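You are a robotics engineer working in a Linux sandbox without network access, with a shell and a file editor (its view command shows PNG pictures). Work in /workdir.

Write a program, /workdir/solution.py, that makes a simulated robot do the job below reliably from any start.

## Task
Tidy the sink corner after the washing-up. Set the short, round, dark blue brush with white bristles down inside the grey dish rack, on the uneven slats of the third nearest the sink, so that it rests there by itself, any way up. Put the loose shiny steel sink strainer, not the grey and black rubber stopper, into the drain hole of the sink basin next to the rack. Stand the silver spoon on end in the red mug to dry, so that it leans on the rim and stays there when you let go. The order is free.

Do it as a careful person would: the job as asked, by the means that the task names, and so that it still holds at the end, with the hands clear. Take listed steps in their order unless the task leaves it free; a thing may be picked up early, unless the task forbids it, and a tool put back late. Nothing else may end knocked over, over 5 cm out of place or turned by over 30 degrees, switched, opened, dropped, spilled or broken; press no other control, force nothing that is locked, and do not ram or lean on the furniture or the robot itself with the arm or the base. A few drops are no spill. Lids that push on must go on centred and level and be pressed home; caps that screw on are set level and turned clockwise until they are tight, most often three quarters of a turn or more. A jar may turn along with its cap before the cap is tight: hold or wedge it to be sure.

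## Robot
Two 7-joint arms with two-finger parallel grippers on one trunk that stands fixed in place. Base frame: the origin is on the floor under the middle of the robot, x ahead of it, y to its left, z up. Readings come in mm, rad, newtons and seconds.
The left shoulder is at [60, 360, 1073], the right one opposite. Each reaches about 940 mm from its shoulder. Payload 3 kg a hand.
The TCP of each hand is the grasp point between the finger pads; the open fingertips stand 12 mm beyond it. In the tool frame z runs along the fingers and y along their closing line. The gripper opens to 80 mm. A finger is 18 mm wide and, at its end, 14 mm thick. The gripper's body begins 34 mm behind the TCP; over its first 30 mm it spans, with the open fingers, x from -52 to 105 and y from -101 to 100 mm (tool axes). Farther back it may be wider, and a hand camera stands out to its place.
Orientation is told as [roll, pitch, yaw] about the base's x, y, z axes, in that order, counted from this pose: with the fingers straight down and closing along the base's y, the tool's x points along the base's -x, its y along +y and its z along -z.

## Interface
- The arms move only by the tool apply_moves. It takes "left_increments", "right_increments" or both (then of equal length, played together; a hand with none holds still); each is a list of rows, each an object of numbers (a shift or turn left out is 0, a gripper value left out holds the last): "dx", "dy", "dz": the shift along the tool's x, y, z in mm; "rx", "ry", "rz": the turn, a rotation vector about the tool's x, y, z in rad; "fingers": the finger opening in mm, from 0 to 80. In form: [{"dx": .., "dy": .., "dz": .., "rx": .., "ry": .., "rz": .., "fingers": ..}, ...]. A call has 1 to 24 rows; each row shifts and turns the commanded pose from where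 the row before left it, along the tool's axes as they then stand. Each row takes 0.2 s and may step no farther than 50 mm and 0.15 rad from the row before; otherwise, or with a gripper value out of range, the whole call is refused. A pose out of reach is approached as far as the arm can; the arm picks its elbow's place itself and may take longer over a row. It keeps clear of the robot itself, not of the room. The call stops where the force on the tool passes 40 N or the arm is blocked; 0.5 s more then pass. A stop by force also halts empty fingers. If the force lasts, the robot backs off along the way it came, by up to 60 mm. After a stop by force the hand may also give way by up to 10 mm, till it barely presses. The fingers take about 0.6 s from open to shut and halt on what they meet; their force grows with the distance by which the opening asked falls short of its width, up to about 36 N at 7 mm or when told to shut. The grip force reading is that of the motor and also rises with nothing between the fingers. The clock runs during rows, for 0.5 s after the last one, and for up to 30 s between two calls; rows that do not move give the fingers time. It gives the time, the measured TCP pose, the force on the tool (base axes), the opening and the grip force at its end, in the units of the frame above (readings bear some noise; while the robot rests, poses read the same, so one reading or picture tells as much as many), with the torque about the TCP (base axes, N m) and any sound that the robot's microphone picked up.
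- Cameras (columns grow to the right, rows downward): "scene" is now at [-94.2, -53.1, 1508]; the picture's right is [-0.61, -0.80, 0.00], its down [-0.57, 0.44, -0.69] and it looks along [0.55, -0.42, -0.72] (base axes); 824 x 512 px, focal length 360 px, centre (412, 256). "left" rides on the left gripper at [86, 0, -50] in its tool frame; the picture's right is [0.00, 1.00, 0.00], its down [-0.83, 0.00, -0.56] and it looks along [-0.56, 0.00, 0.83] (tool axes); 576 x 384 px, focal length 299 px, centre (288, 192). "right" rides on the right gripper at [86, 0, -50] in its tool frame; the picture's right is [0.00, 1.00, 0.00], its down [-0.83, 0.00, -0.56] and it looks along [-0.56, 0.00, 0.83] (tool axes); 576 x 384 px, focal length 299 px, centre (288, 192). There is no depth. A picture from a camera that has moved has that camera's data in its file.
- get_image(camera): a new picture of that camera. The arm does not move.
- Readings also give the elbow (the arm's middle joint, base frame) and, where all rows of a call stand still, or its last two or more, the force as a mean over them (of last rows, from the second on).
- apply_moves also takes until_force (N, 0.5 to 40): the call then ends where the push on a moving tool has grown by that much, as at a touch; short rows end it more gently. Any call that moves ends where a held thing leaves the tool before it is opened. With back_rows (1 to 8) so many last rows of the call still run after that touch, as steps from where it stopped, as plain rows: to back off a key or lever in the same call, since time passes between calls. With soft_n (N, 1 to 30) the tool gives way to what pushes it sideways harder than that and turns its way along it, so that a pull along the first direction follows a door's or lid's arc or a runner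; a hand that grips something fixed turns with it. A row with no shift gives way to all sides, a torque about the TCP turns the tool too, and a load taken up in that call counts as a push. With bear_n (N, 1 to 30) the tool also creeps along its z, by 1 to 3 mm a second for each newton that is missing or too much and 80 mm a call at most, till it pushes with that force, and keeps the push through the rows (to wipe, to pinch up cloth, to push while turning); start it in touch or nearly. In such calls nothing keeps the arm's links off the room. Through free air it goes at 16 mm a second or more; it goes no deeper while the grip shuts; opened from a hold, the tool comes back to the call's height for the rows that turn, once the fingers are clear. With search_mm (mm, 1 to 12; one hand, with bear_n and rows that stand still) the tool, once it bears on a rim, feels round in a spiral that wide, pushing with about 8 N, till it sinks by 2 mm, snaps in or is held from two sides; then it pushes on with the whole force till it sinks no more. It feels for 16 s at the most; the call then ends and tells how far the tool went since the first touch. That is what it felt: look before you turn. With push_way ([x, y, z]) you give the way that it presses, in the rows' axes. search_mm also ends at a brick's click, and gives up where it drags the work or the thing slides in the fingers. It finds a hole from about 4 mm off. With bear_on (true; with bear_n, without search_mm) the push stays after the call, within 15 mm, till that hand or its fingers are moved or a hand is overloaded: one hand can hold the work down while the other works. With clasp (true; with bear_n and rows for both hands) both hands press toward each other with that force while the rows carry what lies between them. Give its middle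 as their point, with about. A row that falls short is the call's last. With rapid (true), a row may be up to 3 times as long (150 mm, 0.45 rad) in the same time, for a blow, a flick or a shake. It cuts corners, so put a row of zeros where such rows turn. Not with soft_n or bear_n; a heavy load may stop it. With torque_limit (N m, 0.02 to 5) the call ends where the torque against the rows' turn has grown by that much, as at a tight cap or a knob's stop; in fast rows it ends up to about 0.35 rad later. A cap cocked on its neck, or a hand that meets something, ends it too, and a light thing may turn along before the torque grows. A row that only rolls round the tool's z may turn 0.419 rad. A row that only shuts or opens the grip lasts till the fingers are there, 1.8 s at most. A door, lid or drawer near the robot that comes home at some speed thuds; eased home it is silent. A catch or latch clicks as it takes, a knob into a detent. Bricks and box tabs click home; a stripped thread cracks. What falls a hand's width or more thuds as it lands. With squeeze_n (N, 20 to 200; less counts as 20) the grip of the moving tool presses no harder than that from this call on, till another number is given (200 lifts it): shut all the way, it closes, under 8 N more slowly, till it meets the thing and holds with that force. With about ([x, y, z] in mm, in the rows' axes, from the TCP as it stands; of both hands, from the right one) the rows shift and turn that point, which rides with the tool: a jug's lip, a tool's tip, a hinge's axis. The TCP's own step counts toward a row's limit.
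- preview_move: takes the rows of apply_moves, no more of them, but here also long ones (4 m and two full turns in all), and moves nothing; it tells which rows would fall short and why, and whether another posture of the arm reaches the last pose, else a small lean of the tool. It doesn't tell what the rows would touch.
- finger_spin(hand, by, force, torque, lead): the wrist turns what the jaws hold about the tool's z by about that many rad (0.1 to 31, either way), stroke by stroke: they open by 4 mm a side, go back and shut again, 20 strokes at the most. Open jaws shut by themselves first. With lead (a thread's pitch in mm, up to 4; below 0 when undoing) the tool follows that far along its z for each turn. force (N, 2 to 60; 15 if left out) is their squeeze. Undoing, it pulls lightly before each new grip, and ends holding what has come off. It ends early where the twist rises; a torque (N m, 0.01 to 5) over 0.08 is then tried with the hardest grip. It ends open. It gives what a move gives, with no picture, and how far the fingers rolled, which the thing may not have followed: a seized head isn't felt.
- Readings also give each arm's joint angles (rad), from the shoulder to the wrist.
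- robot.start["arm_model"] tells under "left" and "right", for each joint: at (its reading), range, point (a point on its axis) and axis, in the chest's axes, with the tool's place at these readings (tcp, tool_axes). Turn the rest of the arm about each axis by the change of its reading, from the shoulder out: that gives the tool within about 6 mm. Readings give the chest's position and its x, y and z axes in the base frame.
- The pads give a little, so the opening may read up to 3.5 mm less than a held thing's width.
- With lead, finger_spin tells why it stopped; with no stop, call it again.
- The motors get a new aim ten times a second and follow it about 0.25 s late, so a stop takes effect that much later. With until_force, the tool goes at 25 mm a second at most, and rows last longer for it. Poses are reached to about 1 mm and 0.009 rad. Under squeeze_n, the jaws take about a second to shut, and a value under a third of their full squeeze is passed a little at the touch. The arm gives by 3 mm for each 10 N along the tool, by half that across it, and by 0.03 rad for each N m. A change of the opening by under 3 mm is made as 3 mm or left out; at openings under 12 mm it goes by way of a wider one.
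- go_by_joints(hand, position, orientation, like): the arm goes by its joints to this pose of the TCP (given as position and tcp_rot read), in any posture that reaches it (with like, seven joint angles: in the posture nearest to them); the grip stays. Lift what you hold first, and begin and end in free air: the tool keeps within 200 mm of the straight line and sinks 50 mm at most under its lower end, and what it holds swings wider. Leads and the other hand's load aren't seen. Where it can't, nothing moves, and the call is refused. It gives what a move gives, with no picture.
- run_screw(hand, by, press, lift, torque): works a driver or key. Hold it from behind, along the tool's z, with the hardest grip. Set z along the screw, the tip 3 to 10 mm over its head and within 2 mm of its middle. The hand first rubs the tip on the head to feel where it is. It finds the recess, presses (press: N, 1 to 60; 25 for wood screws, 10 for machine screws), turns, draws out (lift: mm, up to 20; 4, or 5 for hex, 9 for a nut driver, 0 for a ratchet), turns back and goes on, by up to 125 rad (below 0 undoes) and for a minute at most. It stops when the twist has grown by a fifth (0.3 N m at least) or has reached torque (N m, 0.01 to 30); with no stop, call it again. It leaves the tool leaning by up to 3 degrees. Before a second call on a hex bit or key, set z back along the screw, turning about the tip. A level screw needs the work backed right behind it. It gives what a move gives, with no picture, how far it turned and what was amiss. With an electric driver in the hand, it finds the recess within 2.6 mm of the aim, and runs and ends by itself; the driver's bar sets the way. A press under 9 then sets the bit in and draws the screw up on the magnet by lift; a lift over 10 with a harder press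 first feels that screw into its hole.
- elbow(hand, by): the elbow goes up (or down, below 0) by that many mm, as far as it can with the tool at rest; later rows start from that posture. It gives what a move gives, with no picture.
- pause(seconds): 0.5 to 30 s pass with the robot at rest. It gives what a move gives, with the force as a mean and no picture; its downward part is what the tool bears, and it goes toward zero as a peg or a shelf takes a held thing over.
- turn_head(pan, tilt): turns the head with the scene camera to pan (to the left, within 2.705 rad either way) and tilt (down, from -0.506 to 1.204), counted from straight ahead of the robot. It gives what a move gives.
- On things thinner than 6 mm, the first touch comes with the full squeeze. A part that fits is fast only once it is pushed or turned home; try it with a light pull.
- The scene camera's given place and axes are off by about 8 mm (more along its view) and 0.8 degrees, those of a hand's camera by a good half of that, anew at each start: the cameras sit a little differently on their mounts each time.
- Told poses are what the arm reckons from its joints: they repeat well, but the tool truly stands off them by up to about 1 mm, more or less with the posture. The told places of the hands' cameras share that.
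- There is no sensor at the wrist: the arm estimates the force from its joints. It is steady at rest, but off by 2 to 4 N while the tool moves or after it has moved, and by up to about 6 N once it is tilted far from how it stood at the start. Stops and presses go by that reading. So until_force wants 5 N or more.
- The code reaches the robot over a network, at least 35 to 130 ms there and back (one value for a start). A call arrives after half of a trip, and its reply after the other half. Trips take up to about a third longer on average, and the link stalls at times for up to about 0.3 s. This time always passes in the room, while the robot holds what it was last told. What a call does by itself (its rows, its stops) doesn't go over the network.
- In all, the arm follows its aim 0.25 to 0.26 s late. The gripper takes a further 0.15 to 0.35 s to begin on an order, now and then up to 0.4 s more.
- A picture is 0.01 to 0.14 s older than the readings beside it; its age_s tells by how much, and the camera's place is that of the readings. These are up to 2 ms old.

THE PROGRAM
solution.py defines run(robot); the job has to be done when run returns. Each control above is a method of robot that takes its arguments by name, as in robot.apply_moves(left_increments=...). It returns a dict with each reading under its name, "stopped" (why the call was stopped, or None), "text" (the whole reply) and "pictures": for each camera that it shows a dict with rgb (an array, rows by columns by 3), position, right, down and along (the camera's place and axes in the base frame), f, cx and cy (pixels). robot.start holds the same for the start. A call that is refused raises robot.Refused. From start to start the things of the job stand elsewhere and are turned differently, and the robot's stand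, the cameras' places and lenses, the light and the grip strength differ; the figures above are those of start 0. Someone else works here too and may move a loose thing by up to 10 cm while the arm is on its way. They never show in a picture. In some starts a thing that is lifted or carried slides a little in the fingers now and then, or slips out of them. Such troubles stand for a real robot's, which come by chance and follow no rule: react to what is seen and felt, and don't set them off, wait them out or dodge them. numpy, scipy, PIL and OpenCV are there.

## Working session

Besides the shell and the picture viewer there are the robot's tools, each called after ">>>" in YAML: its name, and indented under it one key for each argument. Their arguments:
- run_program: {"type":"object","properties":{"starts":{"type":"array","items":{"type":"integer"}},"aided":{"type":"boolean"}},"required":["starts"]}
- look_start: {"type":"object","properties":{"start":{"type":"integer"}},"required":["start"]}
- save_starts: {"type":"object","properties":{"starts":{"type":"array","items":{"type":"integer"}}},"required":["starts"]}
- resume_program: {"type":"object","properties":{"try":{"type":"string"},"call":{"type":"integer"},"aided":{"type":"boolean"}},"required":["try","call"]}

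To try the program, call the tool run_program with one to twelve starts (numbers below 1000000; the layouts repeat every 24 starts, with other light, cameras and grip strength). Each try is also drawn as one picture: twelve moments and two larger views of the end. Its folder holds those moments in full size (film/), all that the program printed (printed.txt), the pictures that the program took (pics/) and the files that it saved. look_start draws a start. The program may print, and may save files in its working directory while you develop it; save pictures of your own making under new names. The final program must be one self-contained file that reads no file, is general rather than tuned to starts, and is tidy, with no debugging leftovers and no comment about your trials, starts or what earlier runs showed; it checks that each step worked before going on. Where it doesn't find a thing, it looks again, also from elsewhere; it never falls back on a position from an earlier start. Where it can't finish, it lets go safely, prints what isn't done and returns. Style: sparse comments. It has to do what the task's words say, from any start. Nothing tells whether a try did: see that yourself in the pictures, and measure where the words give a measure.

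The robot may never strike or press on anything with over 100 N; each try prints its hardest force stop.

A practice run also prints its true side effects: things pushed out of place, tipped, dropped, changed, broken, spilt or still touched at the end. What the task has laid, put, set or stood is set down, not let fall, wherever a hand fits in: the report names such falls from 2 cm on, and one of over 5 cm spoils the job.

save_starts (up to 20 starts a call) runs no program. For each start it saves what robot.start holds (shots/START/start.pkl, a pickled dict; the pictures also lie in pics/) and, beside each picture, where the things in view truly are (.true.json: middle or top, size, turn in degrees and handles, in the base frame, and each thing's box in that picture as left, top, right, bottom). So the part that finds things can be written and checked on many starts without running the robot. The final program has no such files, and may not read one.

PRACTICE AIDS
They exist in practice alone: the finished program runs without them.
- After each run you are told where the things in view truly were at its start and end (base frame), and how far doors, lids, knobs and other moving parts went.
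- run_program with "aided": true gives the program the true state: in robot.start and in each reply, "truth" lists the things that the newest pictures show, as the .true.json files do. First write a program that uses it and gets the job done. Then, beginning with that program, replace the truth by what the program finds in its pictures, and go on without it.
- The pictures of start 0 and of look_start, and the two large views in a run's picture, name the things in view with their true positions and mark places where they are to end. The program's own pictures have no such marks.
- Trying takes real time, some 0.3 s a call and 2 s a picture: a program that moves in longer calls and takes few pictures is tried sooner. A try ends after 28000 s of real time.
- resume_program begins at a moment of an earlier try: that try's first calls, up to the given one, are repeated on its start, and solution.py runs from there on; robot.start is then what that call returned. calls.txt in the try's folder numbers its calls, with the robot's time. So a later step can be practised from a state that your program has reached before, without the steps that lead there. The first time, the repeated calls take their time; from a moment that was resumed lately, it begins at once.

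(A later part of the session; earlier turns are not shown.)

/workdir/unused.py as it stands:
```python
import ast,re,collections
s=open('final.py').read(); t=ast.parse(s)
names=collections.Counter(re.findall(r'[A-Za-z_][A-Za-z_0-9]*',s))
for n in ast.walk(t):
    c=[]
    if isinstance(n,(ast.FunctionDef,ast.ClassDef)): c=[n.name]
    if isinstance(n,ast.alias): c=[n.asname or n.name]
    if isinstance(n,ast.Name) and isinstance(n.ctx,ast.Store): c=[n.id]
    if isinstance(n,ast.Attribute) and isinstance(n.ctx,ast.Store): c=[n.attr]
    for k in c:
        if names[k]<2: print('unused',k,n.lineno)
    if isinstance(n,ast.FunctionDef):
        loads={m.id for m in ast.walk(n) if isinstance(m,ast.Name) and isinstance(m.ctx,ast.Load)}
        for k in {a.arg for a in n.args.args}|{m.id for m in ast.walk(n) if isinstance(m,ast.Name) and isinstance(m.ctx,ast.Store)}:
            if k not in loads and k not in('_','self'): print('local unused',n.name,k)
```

View /tmp/a.png

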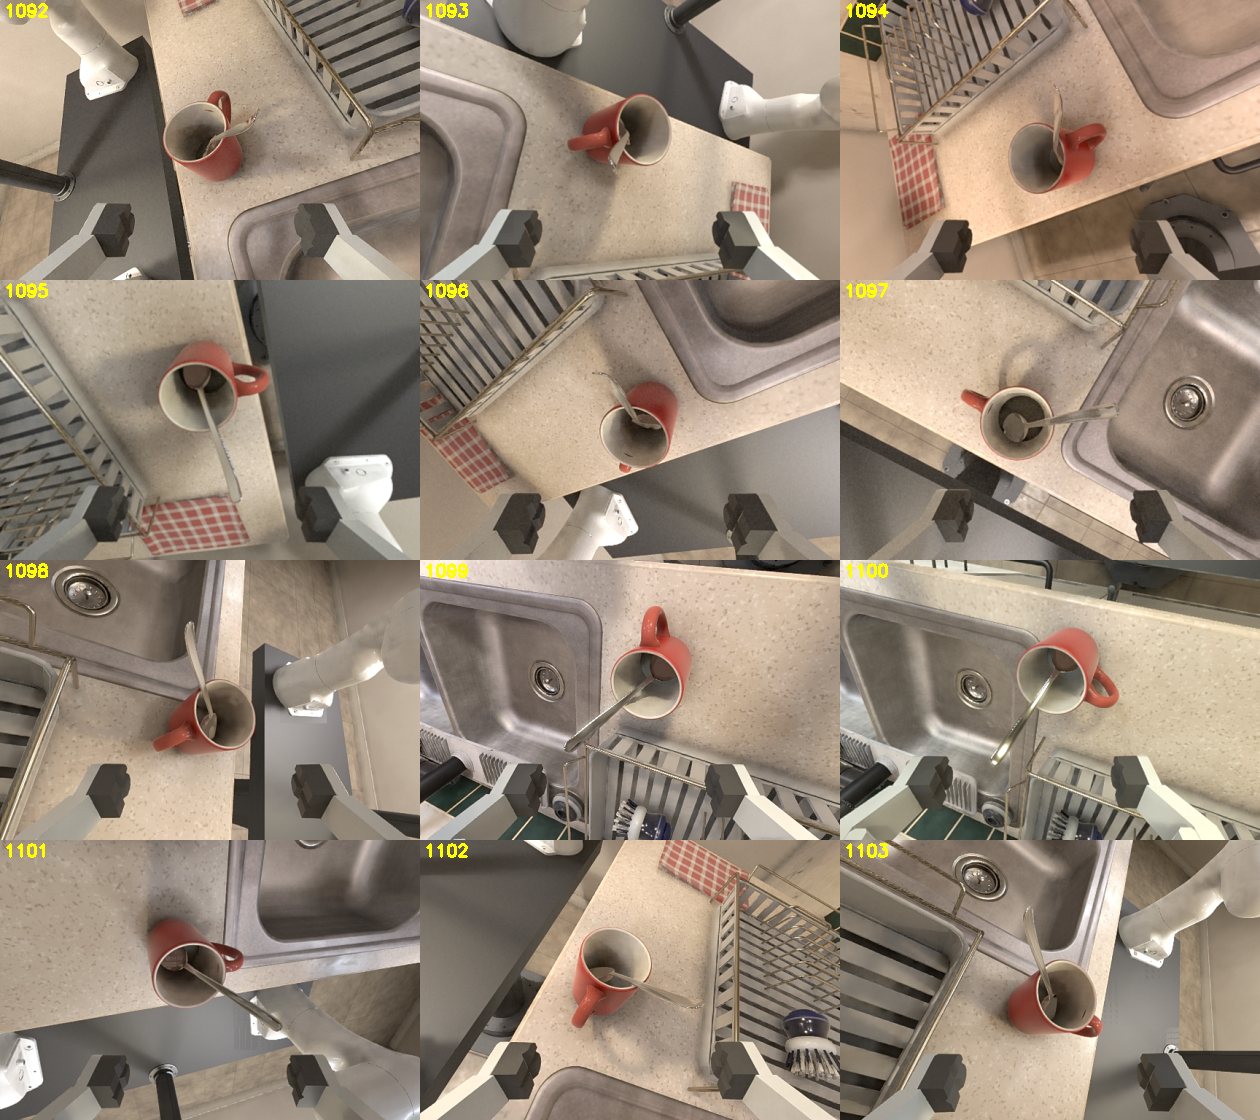

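View /workdir/runs/069_start1097/film.png

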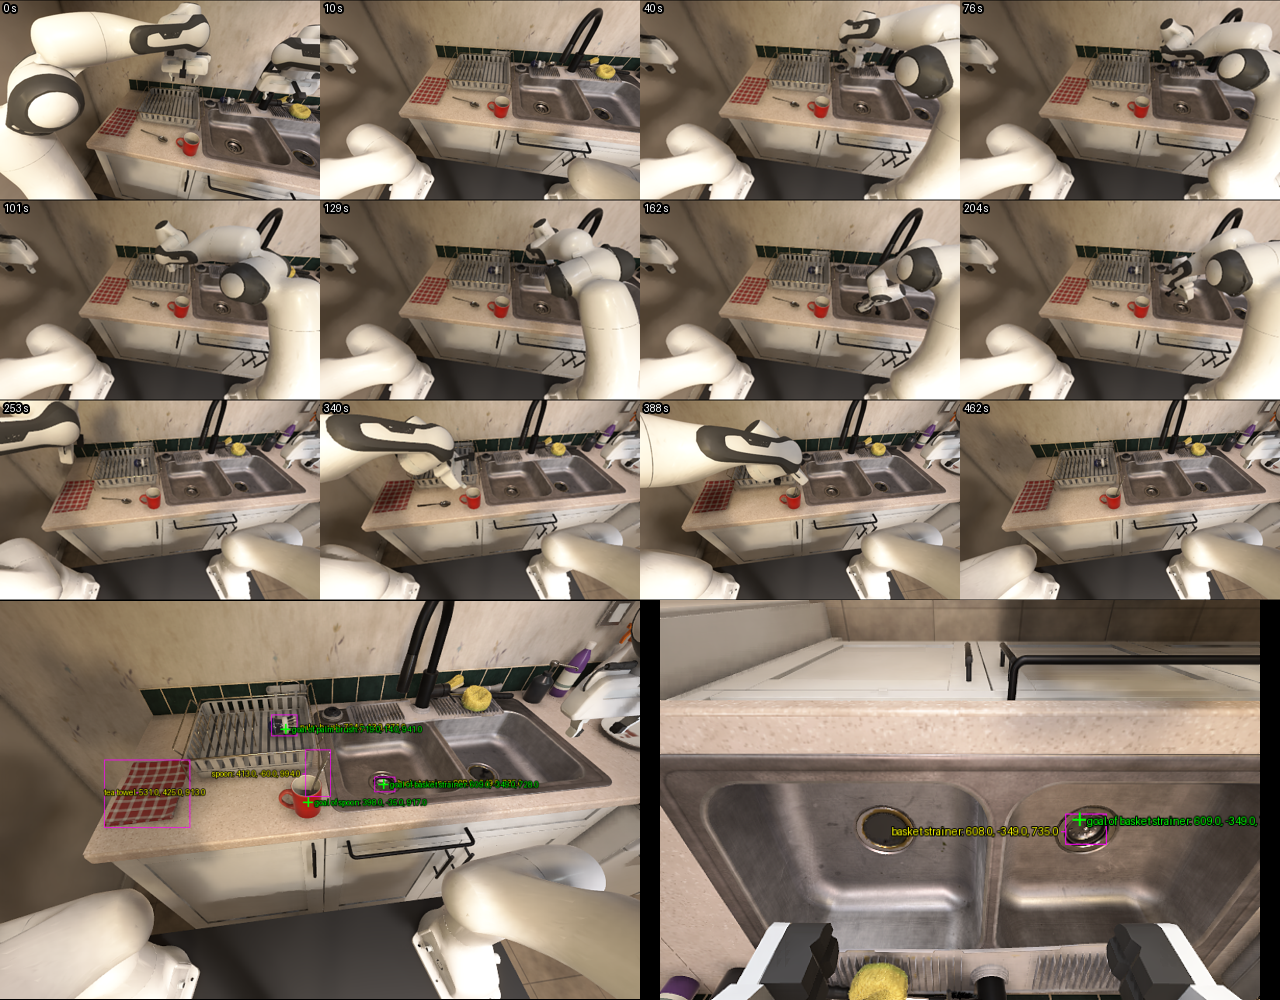

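View /workdir/runs/069_start1093/film.png

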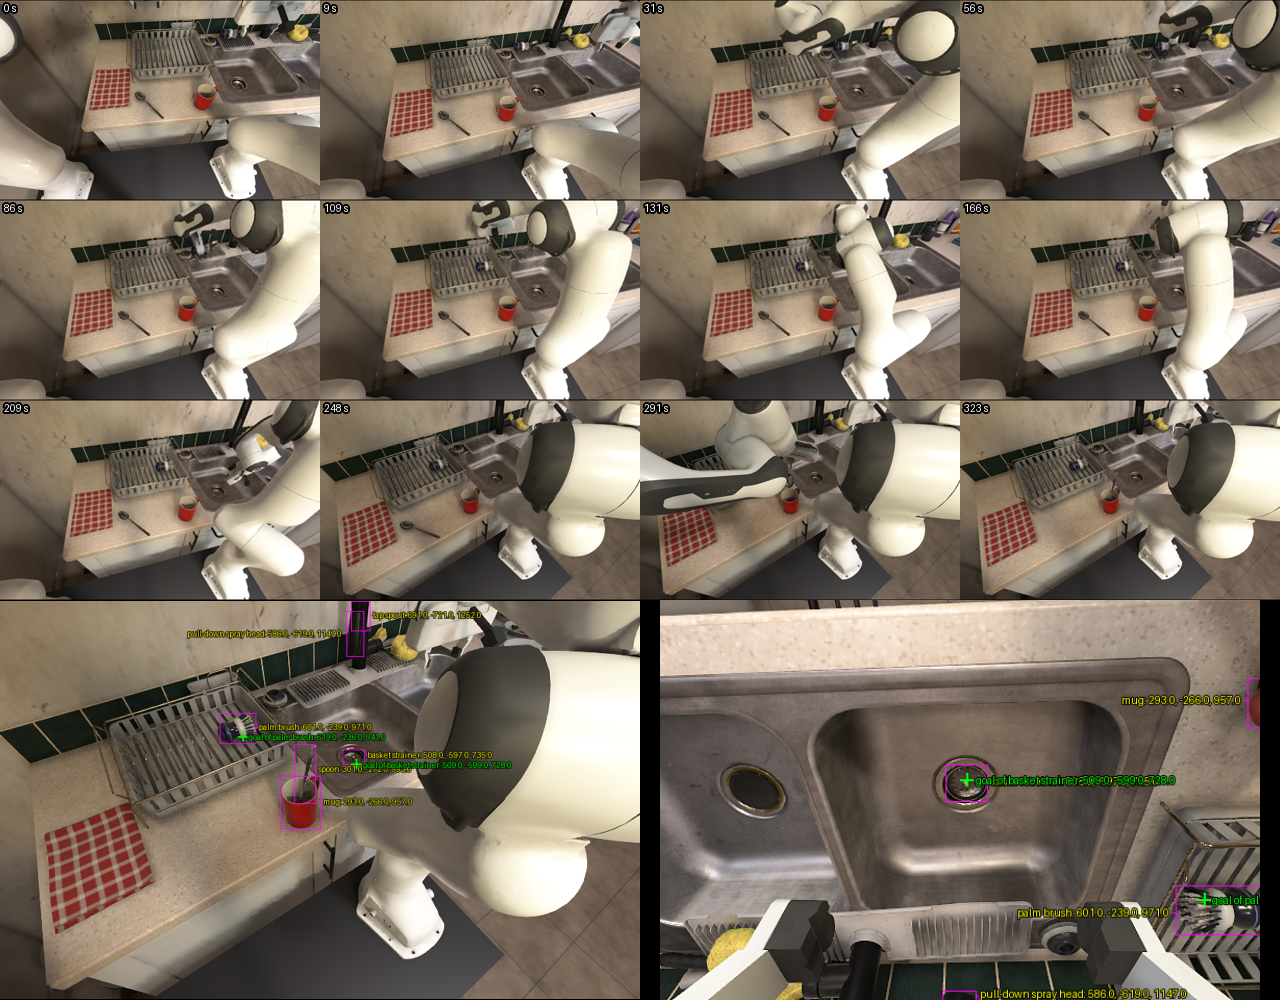

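```bash
cd /workdir && for d in runs/068_* runs/069_*; do if [ $(wc -l < $d/printed.txt) -gt 1 ]; then echo "== $d"; cat $d/printed.txt; grep -n -i "left the tool\|thud" $d/calls.txt | cut -c1-220; fi; done; echo; grep -n "^import\|^from" solution.py; grep -n -i "open(\|imread\|imwrite\|pickle\|truth\|np.load\|np.save" solution.py; python -c "import solution; print(solution.run)"; python unused.py
```

```text
== runs/068_start1082
spoon: the spoon is not where it was
Done.
== runs/068_start1085
spoon: the spoon is not where it was
spoon: stopped (left hand): the held thing left the tool; the commanded pose is now the measured one
spoon: the spoon has slipped out of the fingers
spoon: stopped (left hand): the held thing left the tool; the commanded pose is now the measured one
spoon: the spoon has slipped out of the fingers
Done.
== runs/068_start1086
strainer: the strainer has slipped out of the fingers
Done.
== runs/068_start1087
spoon: the spoon is not where it was
Done.
== runs/069_start1093
strainer: the strainer has slipped out of the fingers
Done.
== runs/069_start1097
strainer: stopped in row 2 (right hand): the held thing left the tool; the commanded pose is now the measured one
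strainer: the strainer has slipped out of the fingers
spoon: the spoon has slipped out of the fingers
Done.

2:import contextlib
3:import functools
4:import itertools
5:from collections import namedtuple
6:from dataclasses import dataclass
8:import cv2
9:import numpy as np
10:from scipy.ndimage import minimum_filter
11:from scipy.optimize import least_squares, minimize
12:from scipy.spatial.transform import Rotation
<function run at 0x7f22bbff8220>
local unused seen eye
local unused seen alike
```

```bash
cd /workdir && sed -n 70,135p runs/069_start1097/calls.txt | cut -c1-170; grep -n "slipped" solution.py
```

```text
70 120.5 s go_by_joints
71 120.7 s get_image
72 122.5 s go_by_joints
73 123.9 s go_by_joints
74 124.9 s go_by_joints
75 125.1 s get_image
76 128.9 s apply_moves
77 130.9 s go_by_joints
78 132.9 s go_by_joints
79 133.9 s go_by_joints
80 134.1 s get_image
81 135.9 s apply_moves
82 136.0 s get_image
83 139.2 s apply_moves
84 140.8 s apply_moves
85 141.9 s apply_moves
86 143.7 s apply_moves
87 143.9 s get_image
88 148.3 s go_by_joints
89 149.8 s go_by_joints
90 151.2 s go_by_joints
91 152.6 s go_by_joints
92 153.8 s go_by_joints
93 155.0 s go_by_joints
94 156.2 s go_by_joints
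95 156.3 s get_image
96 158.5 s apply_moves
97 158.6 s get_image
98 161.9 s apply_moves
99 164.2 s apply_moves
100 165.9 s apply_moves
101 168.8 s apply_moves
102 170.4 s apply_moves
103 173.1 s go_by_joints
104 175.5 s go_by_joints
105 177.2 s go_by_joints
106 177.3 s get_image
107 179.9 s go_by_joints
108 181.2 s go_by_joints
109 182.4 s go_by_joints
110 182.6 s get_image
111 188.1 s apply_moves
112 189.3 s go_by_joints
113 190.2 s go_by_joints
114 190.3 s get_image
115 191.8 s apply_moves
116 192.0 s get_image
117 195.1 s apply_moves
118 196.8 s apply_moves
119 198.0 s apply_moves
120 199.8 s apply_moves
121 201.5 s apply_moves
122 203.5 s apply_moves
123 205.2 s go_by_joints
124 206.6 s go_by_joints
125 207.7 s go_by_joints
126 208.8 s go_by_joints
127 209.8 s go_by_joints
128 210.0 s get_image
129 211.8 s go_by_joints
130 213.2 s go_by_joints
131 213.3 s get_image
132 217.9 s go_by_joints
133 219.7 s go_by_joints
134 221.4 s go_by_joints
135 221.5 s get_image
1563:        raise Trouble(f"the {thing.name} has slipped out of the fingers")
```

```bash
cd /workdir && n=$(grep -n "def seen" solution.py | head -1 | cut -d: -f1); grep -n "def seen" solution.py; sed -n "$((n-8)),$((n+22))p" solution.py; md5sum solution.py
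```

```text
724:    def seen(self, eye, at, rot, alike):
780:    def seen(self, eye, at, rot, alike):
class Outline:
    """A shape whose edges are the same from every side."""

    def __init__(self, traces, spots=(), tints=()):
        points, tangents, weights = map(np.concatenate, zip(*traces))
        self.look = Look(points, tangents, weights / weights.sum(),
                         np.reshape(spots, (-1, 3)), np.reshape(tints, (-1, 4)) / max(len(spots), 1))

    def seen(self, eye, at, rot, alike):
        yield np.arange(len(at)), rot, self.look


class Turned:
    """A shape turned about z; its profile lists radius, height, crease and the tint up to the next point."""

    def __init__(self, profile, step, colour):
        self.rh = np.array([p[:2] for p in profile], float)
        self.creases = [p[2] for p in profile]
        self.tints = [p[3] if len(p) > 3 else None for p in profile]
        self.step, self.colour = step, colour
        self.solid = np.zeros((800, 320), np.uint8)
        cv2.fillPoly(self.solid, [np.int32(self.rh * 4 + [0, 400])], 1)

    def visible(self, points, normals, eye):
        path = (points + 0.6 * normals)[:, None] + unit(eye - points)[:, None] * np.geomspace(1, 130, 70)[:, None]
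        cells = np.stack([np.hypot(path[..., 0], path[..., 1]), path[..., 2]], -1) * 4 + [0, 400]
        return ~sample(self.solid, cells).any(1)

    @functools.cache
    def look(self, polar, distance):
        """The creases, outlines and tinted spots that show from an eye in the x-z plane."""
df459b6791241ad55a5f1836d30b2df9  solution.py
```

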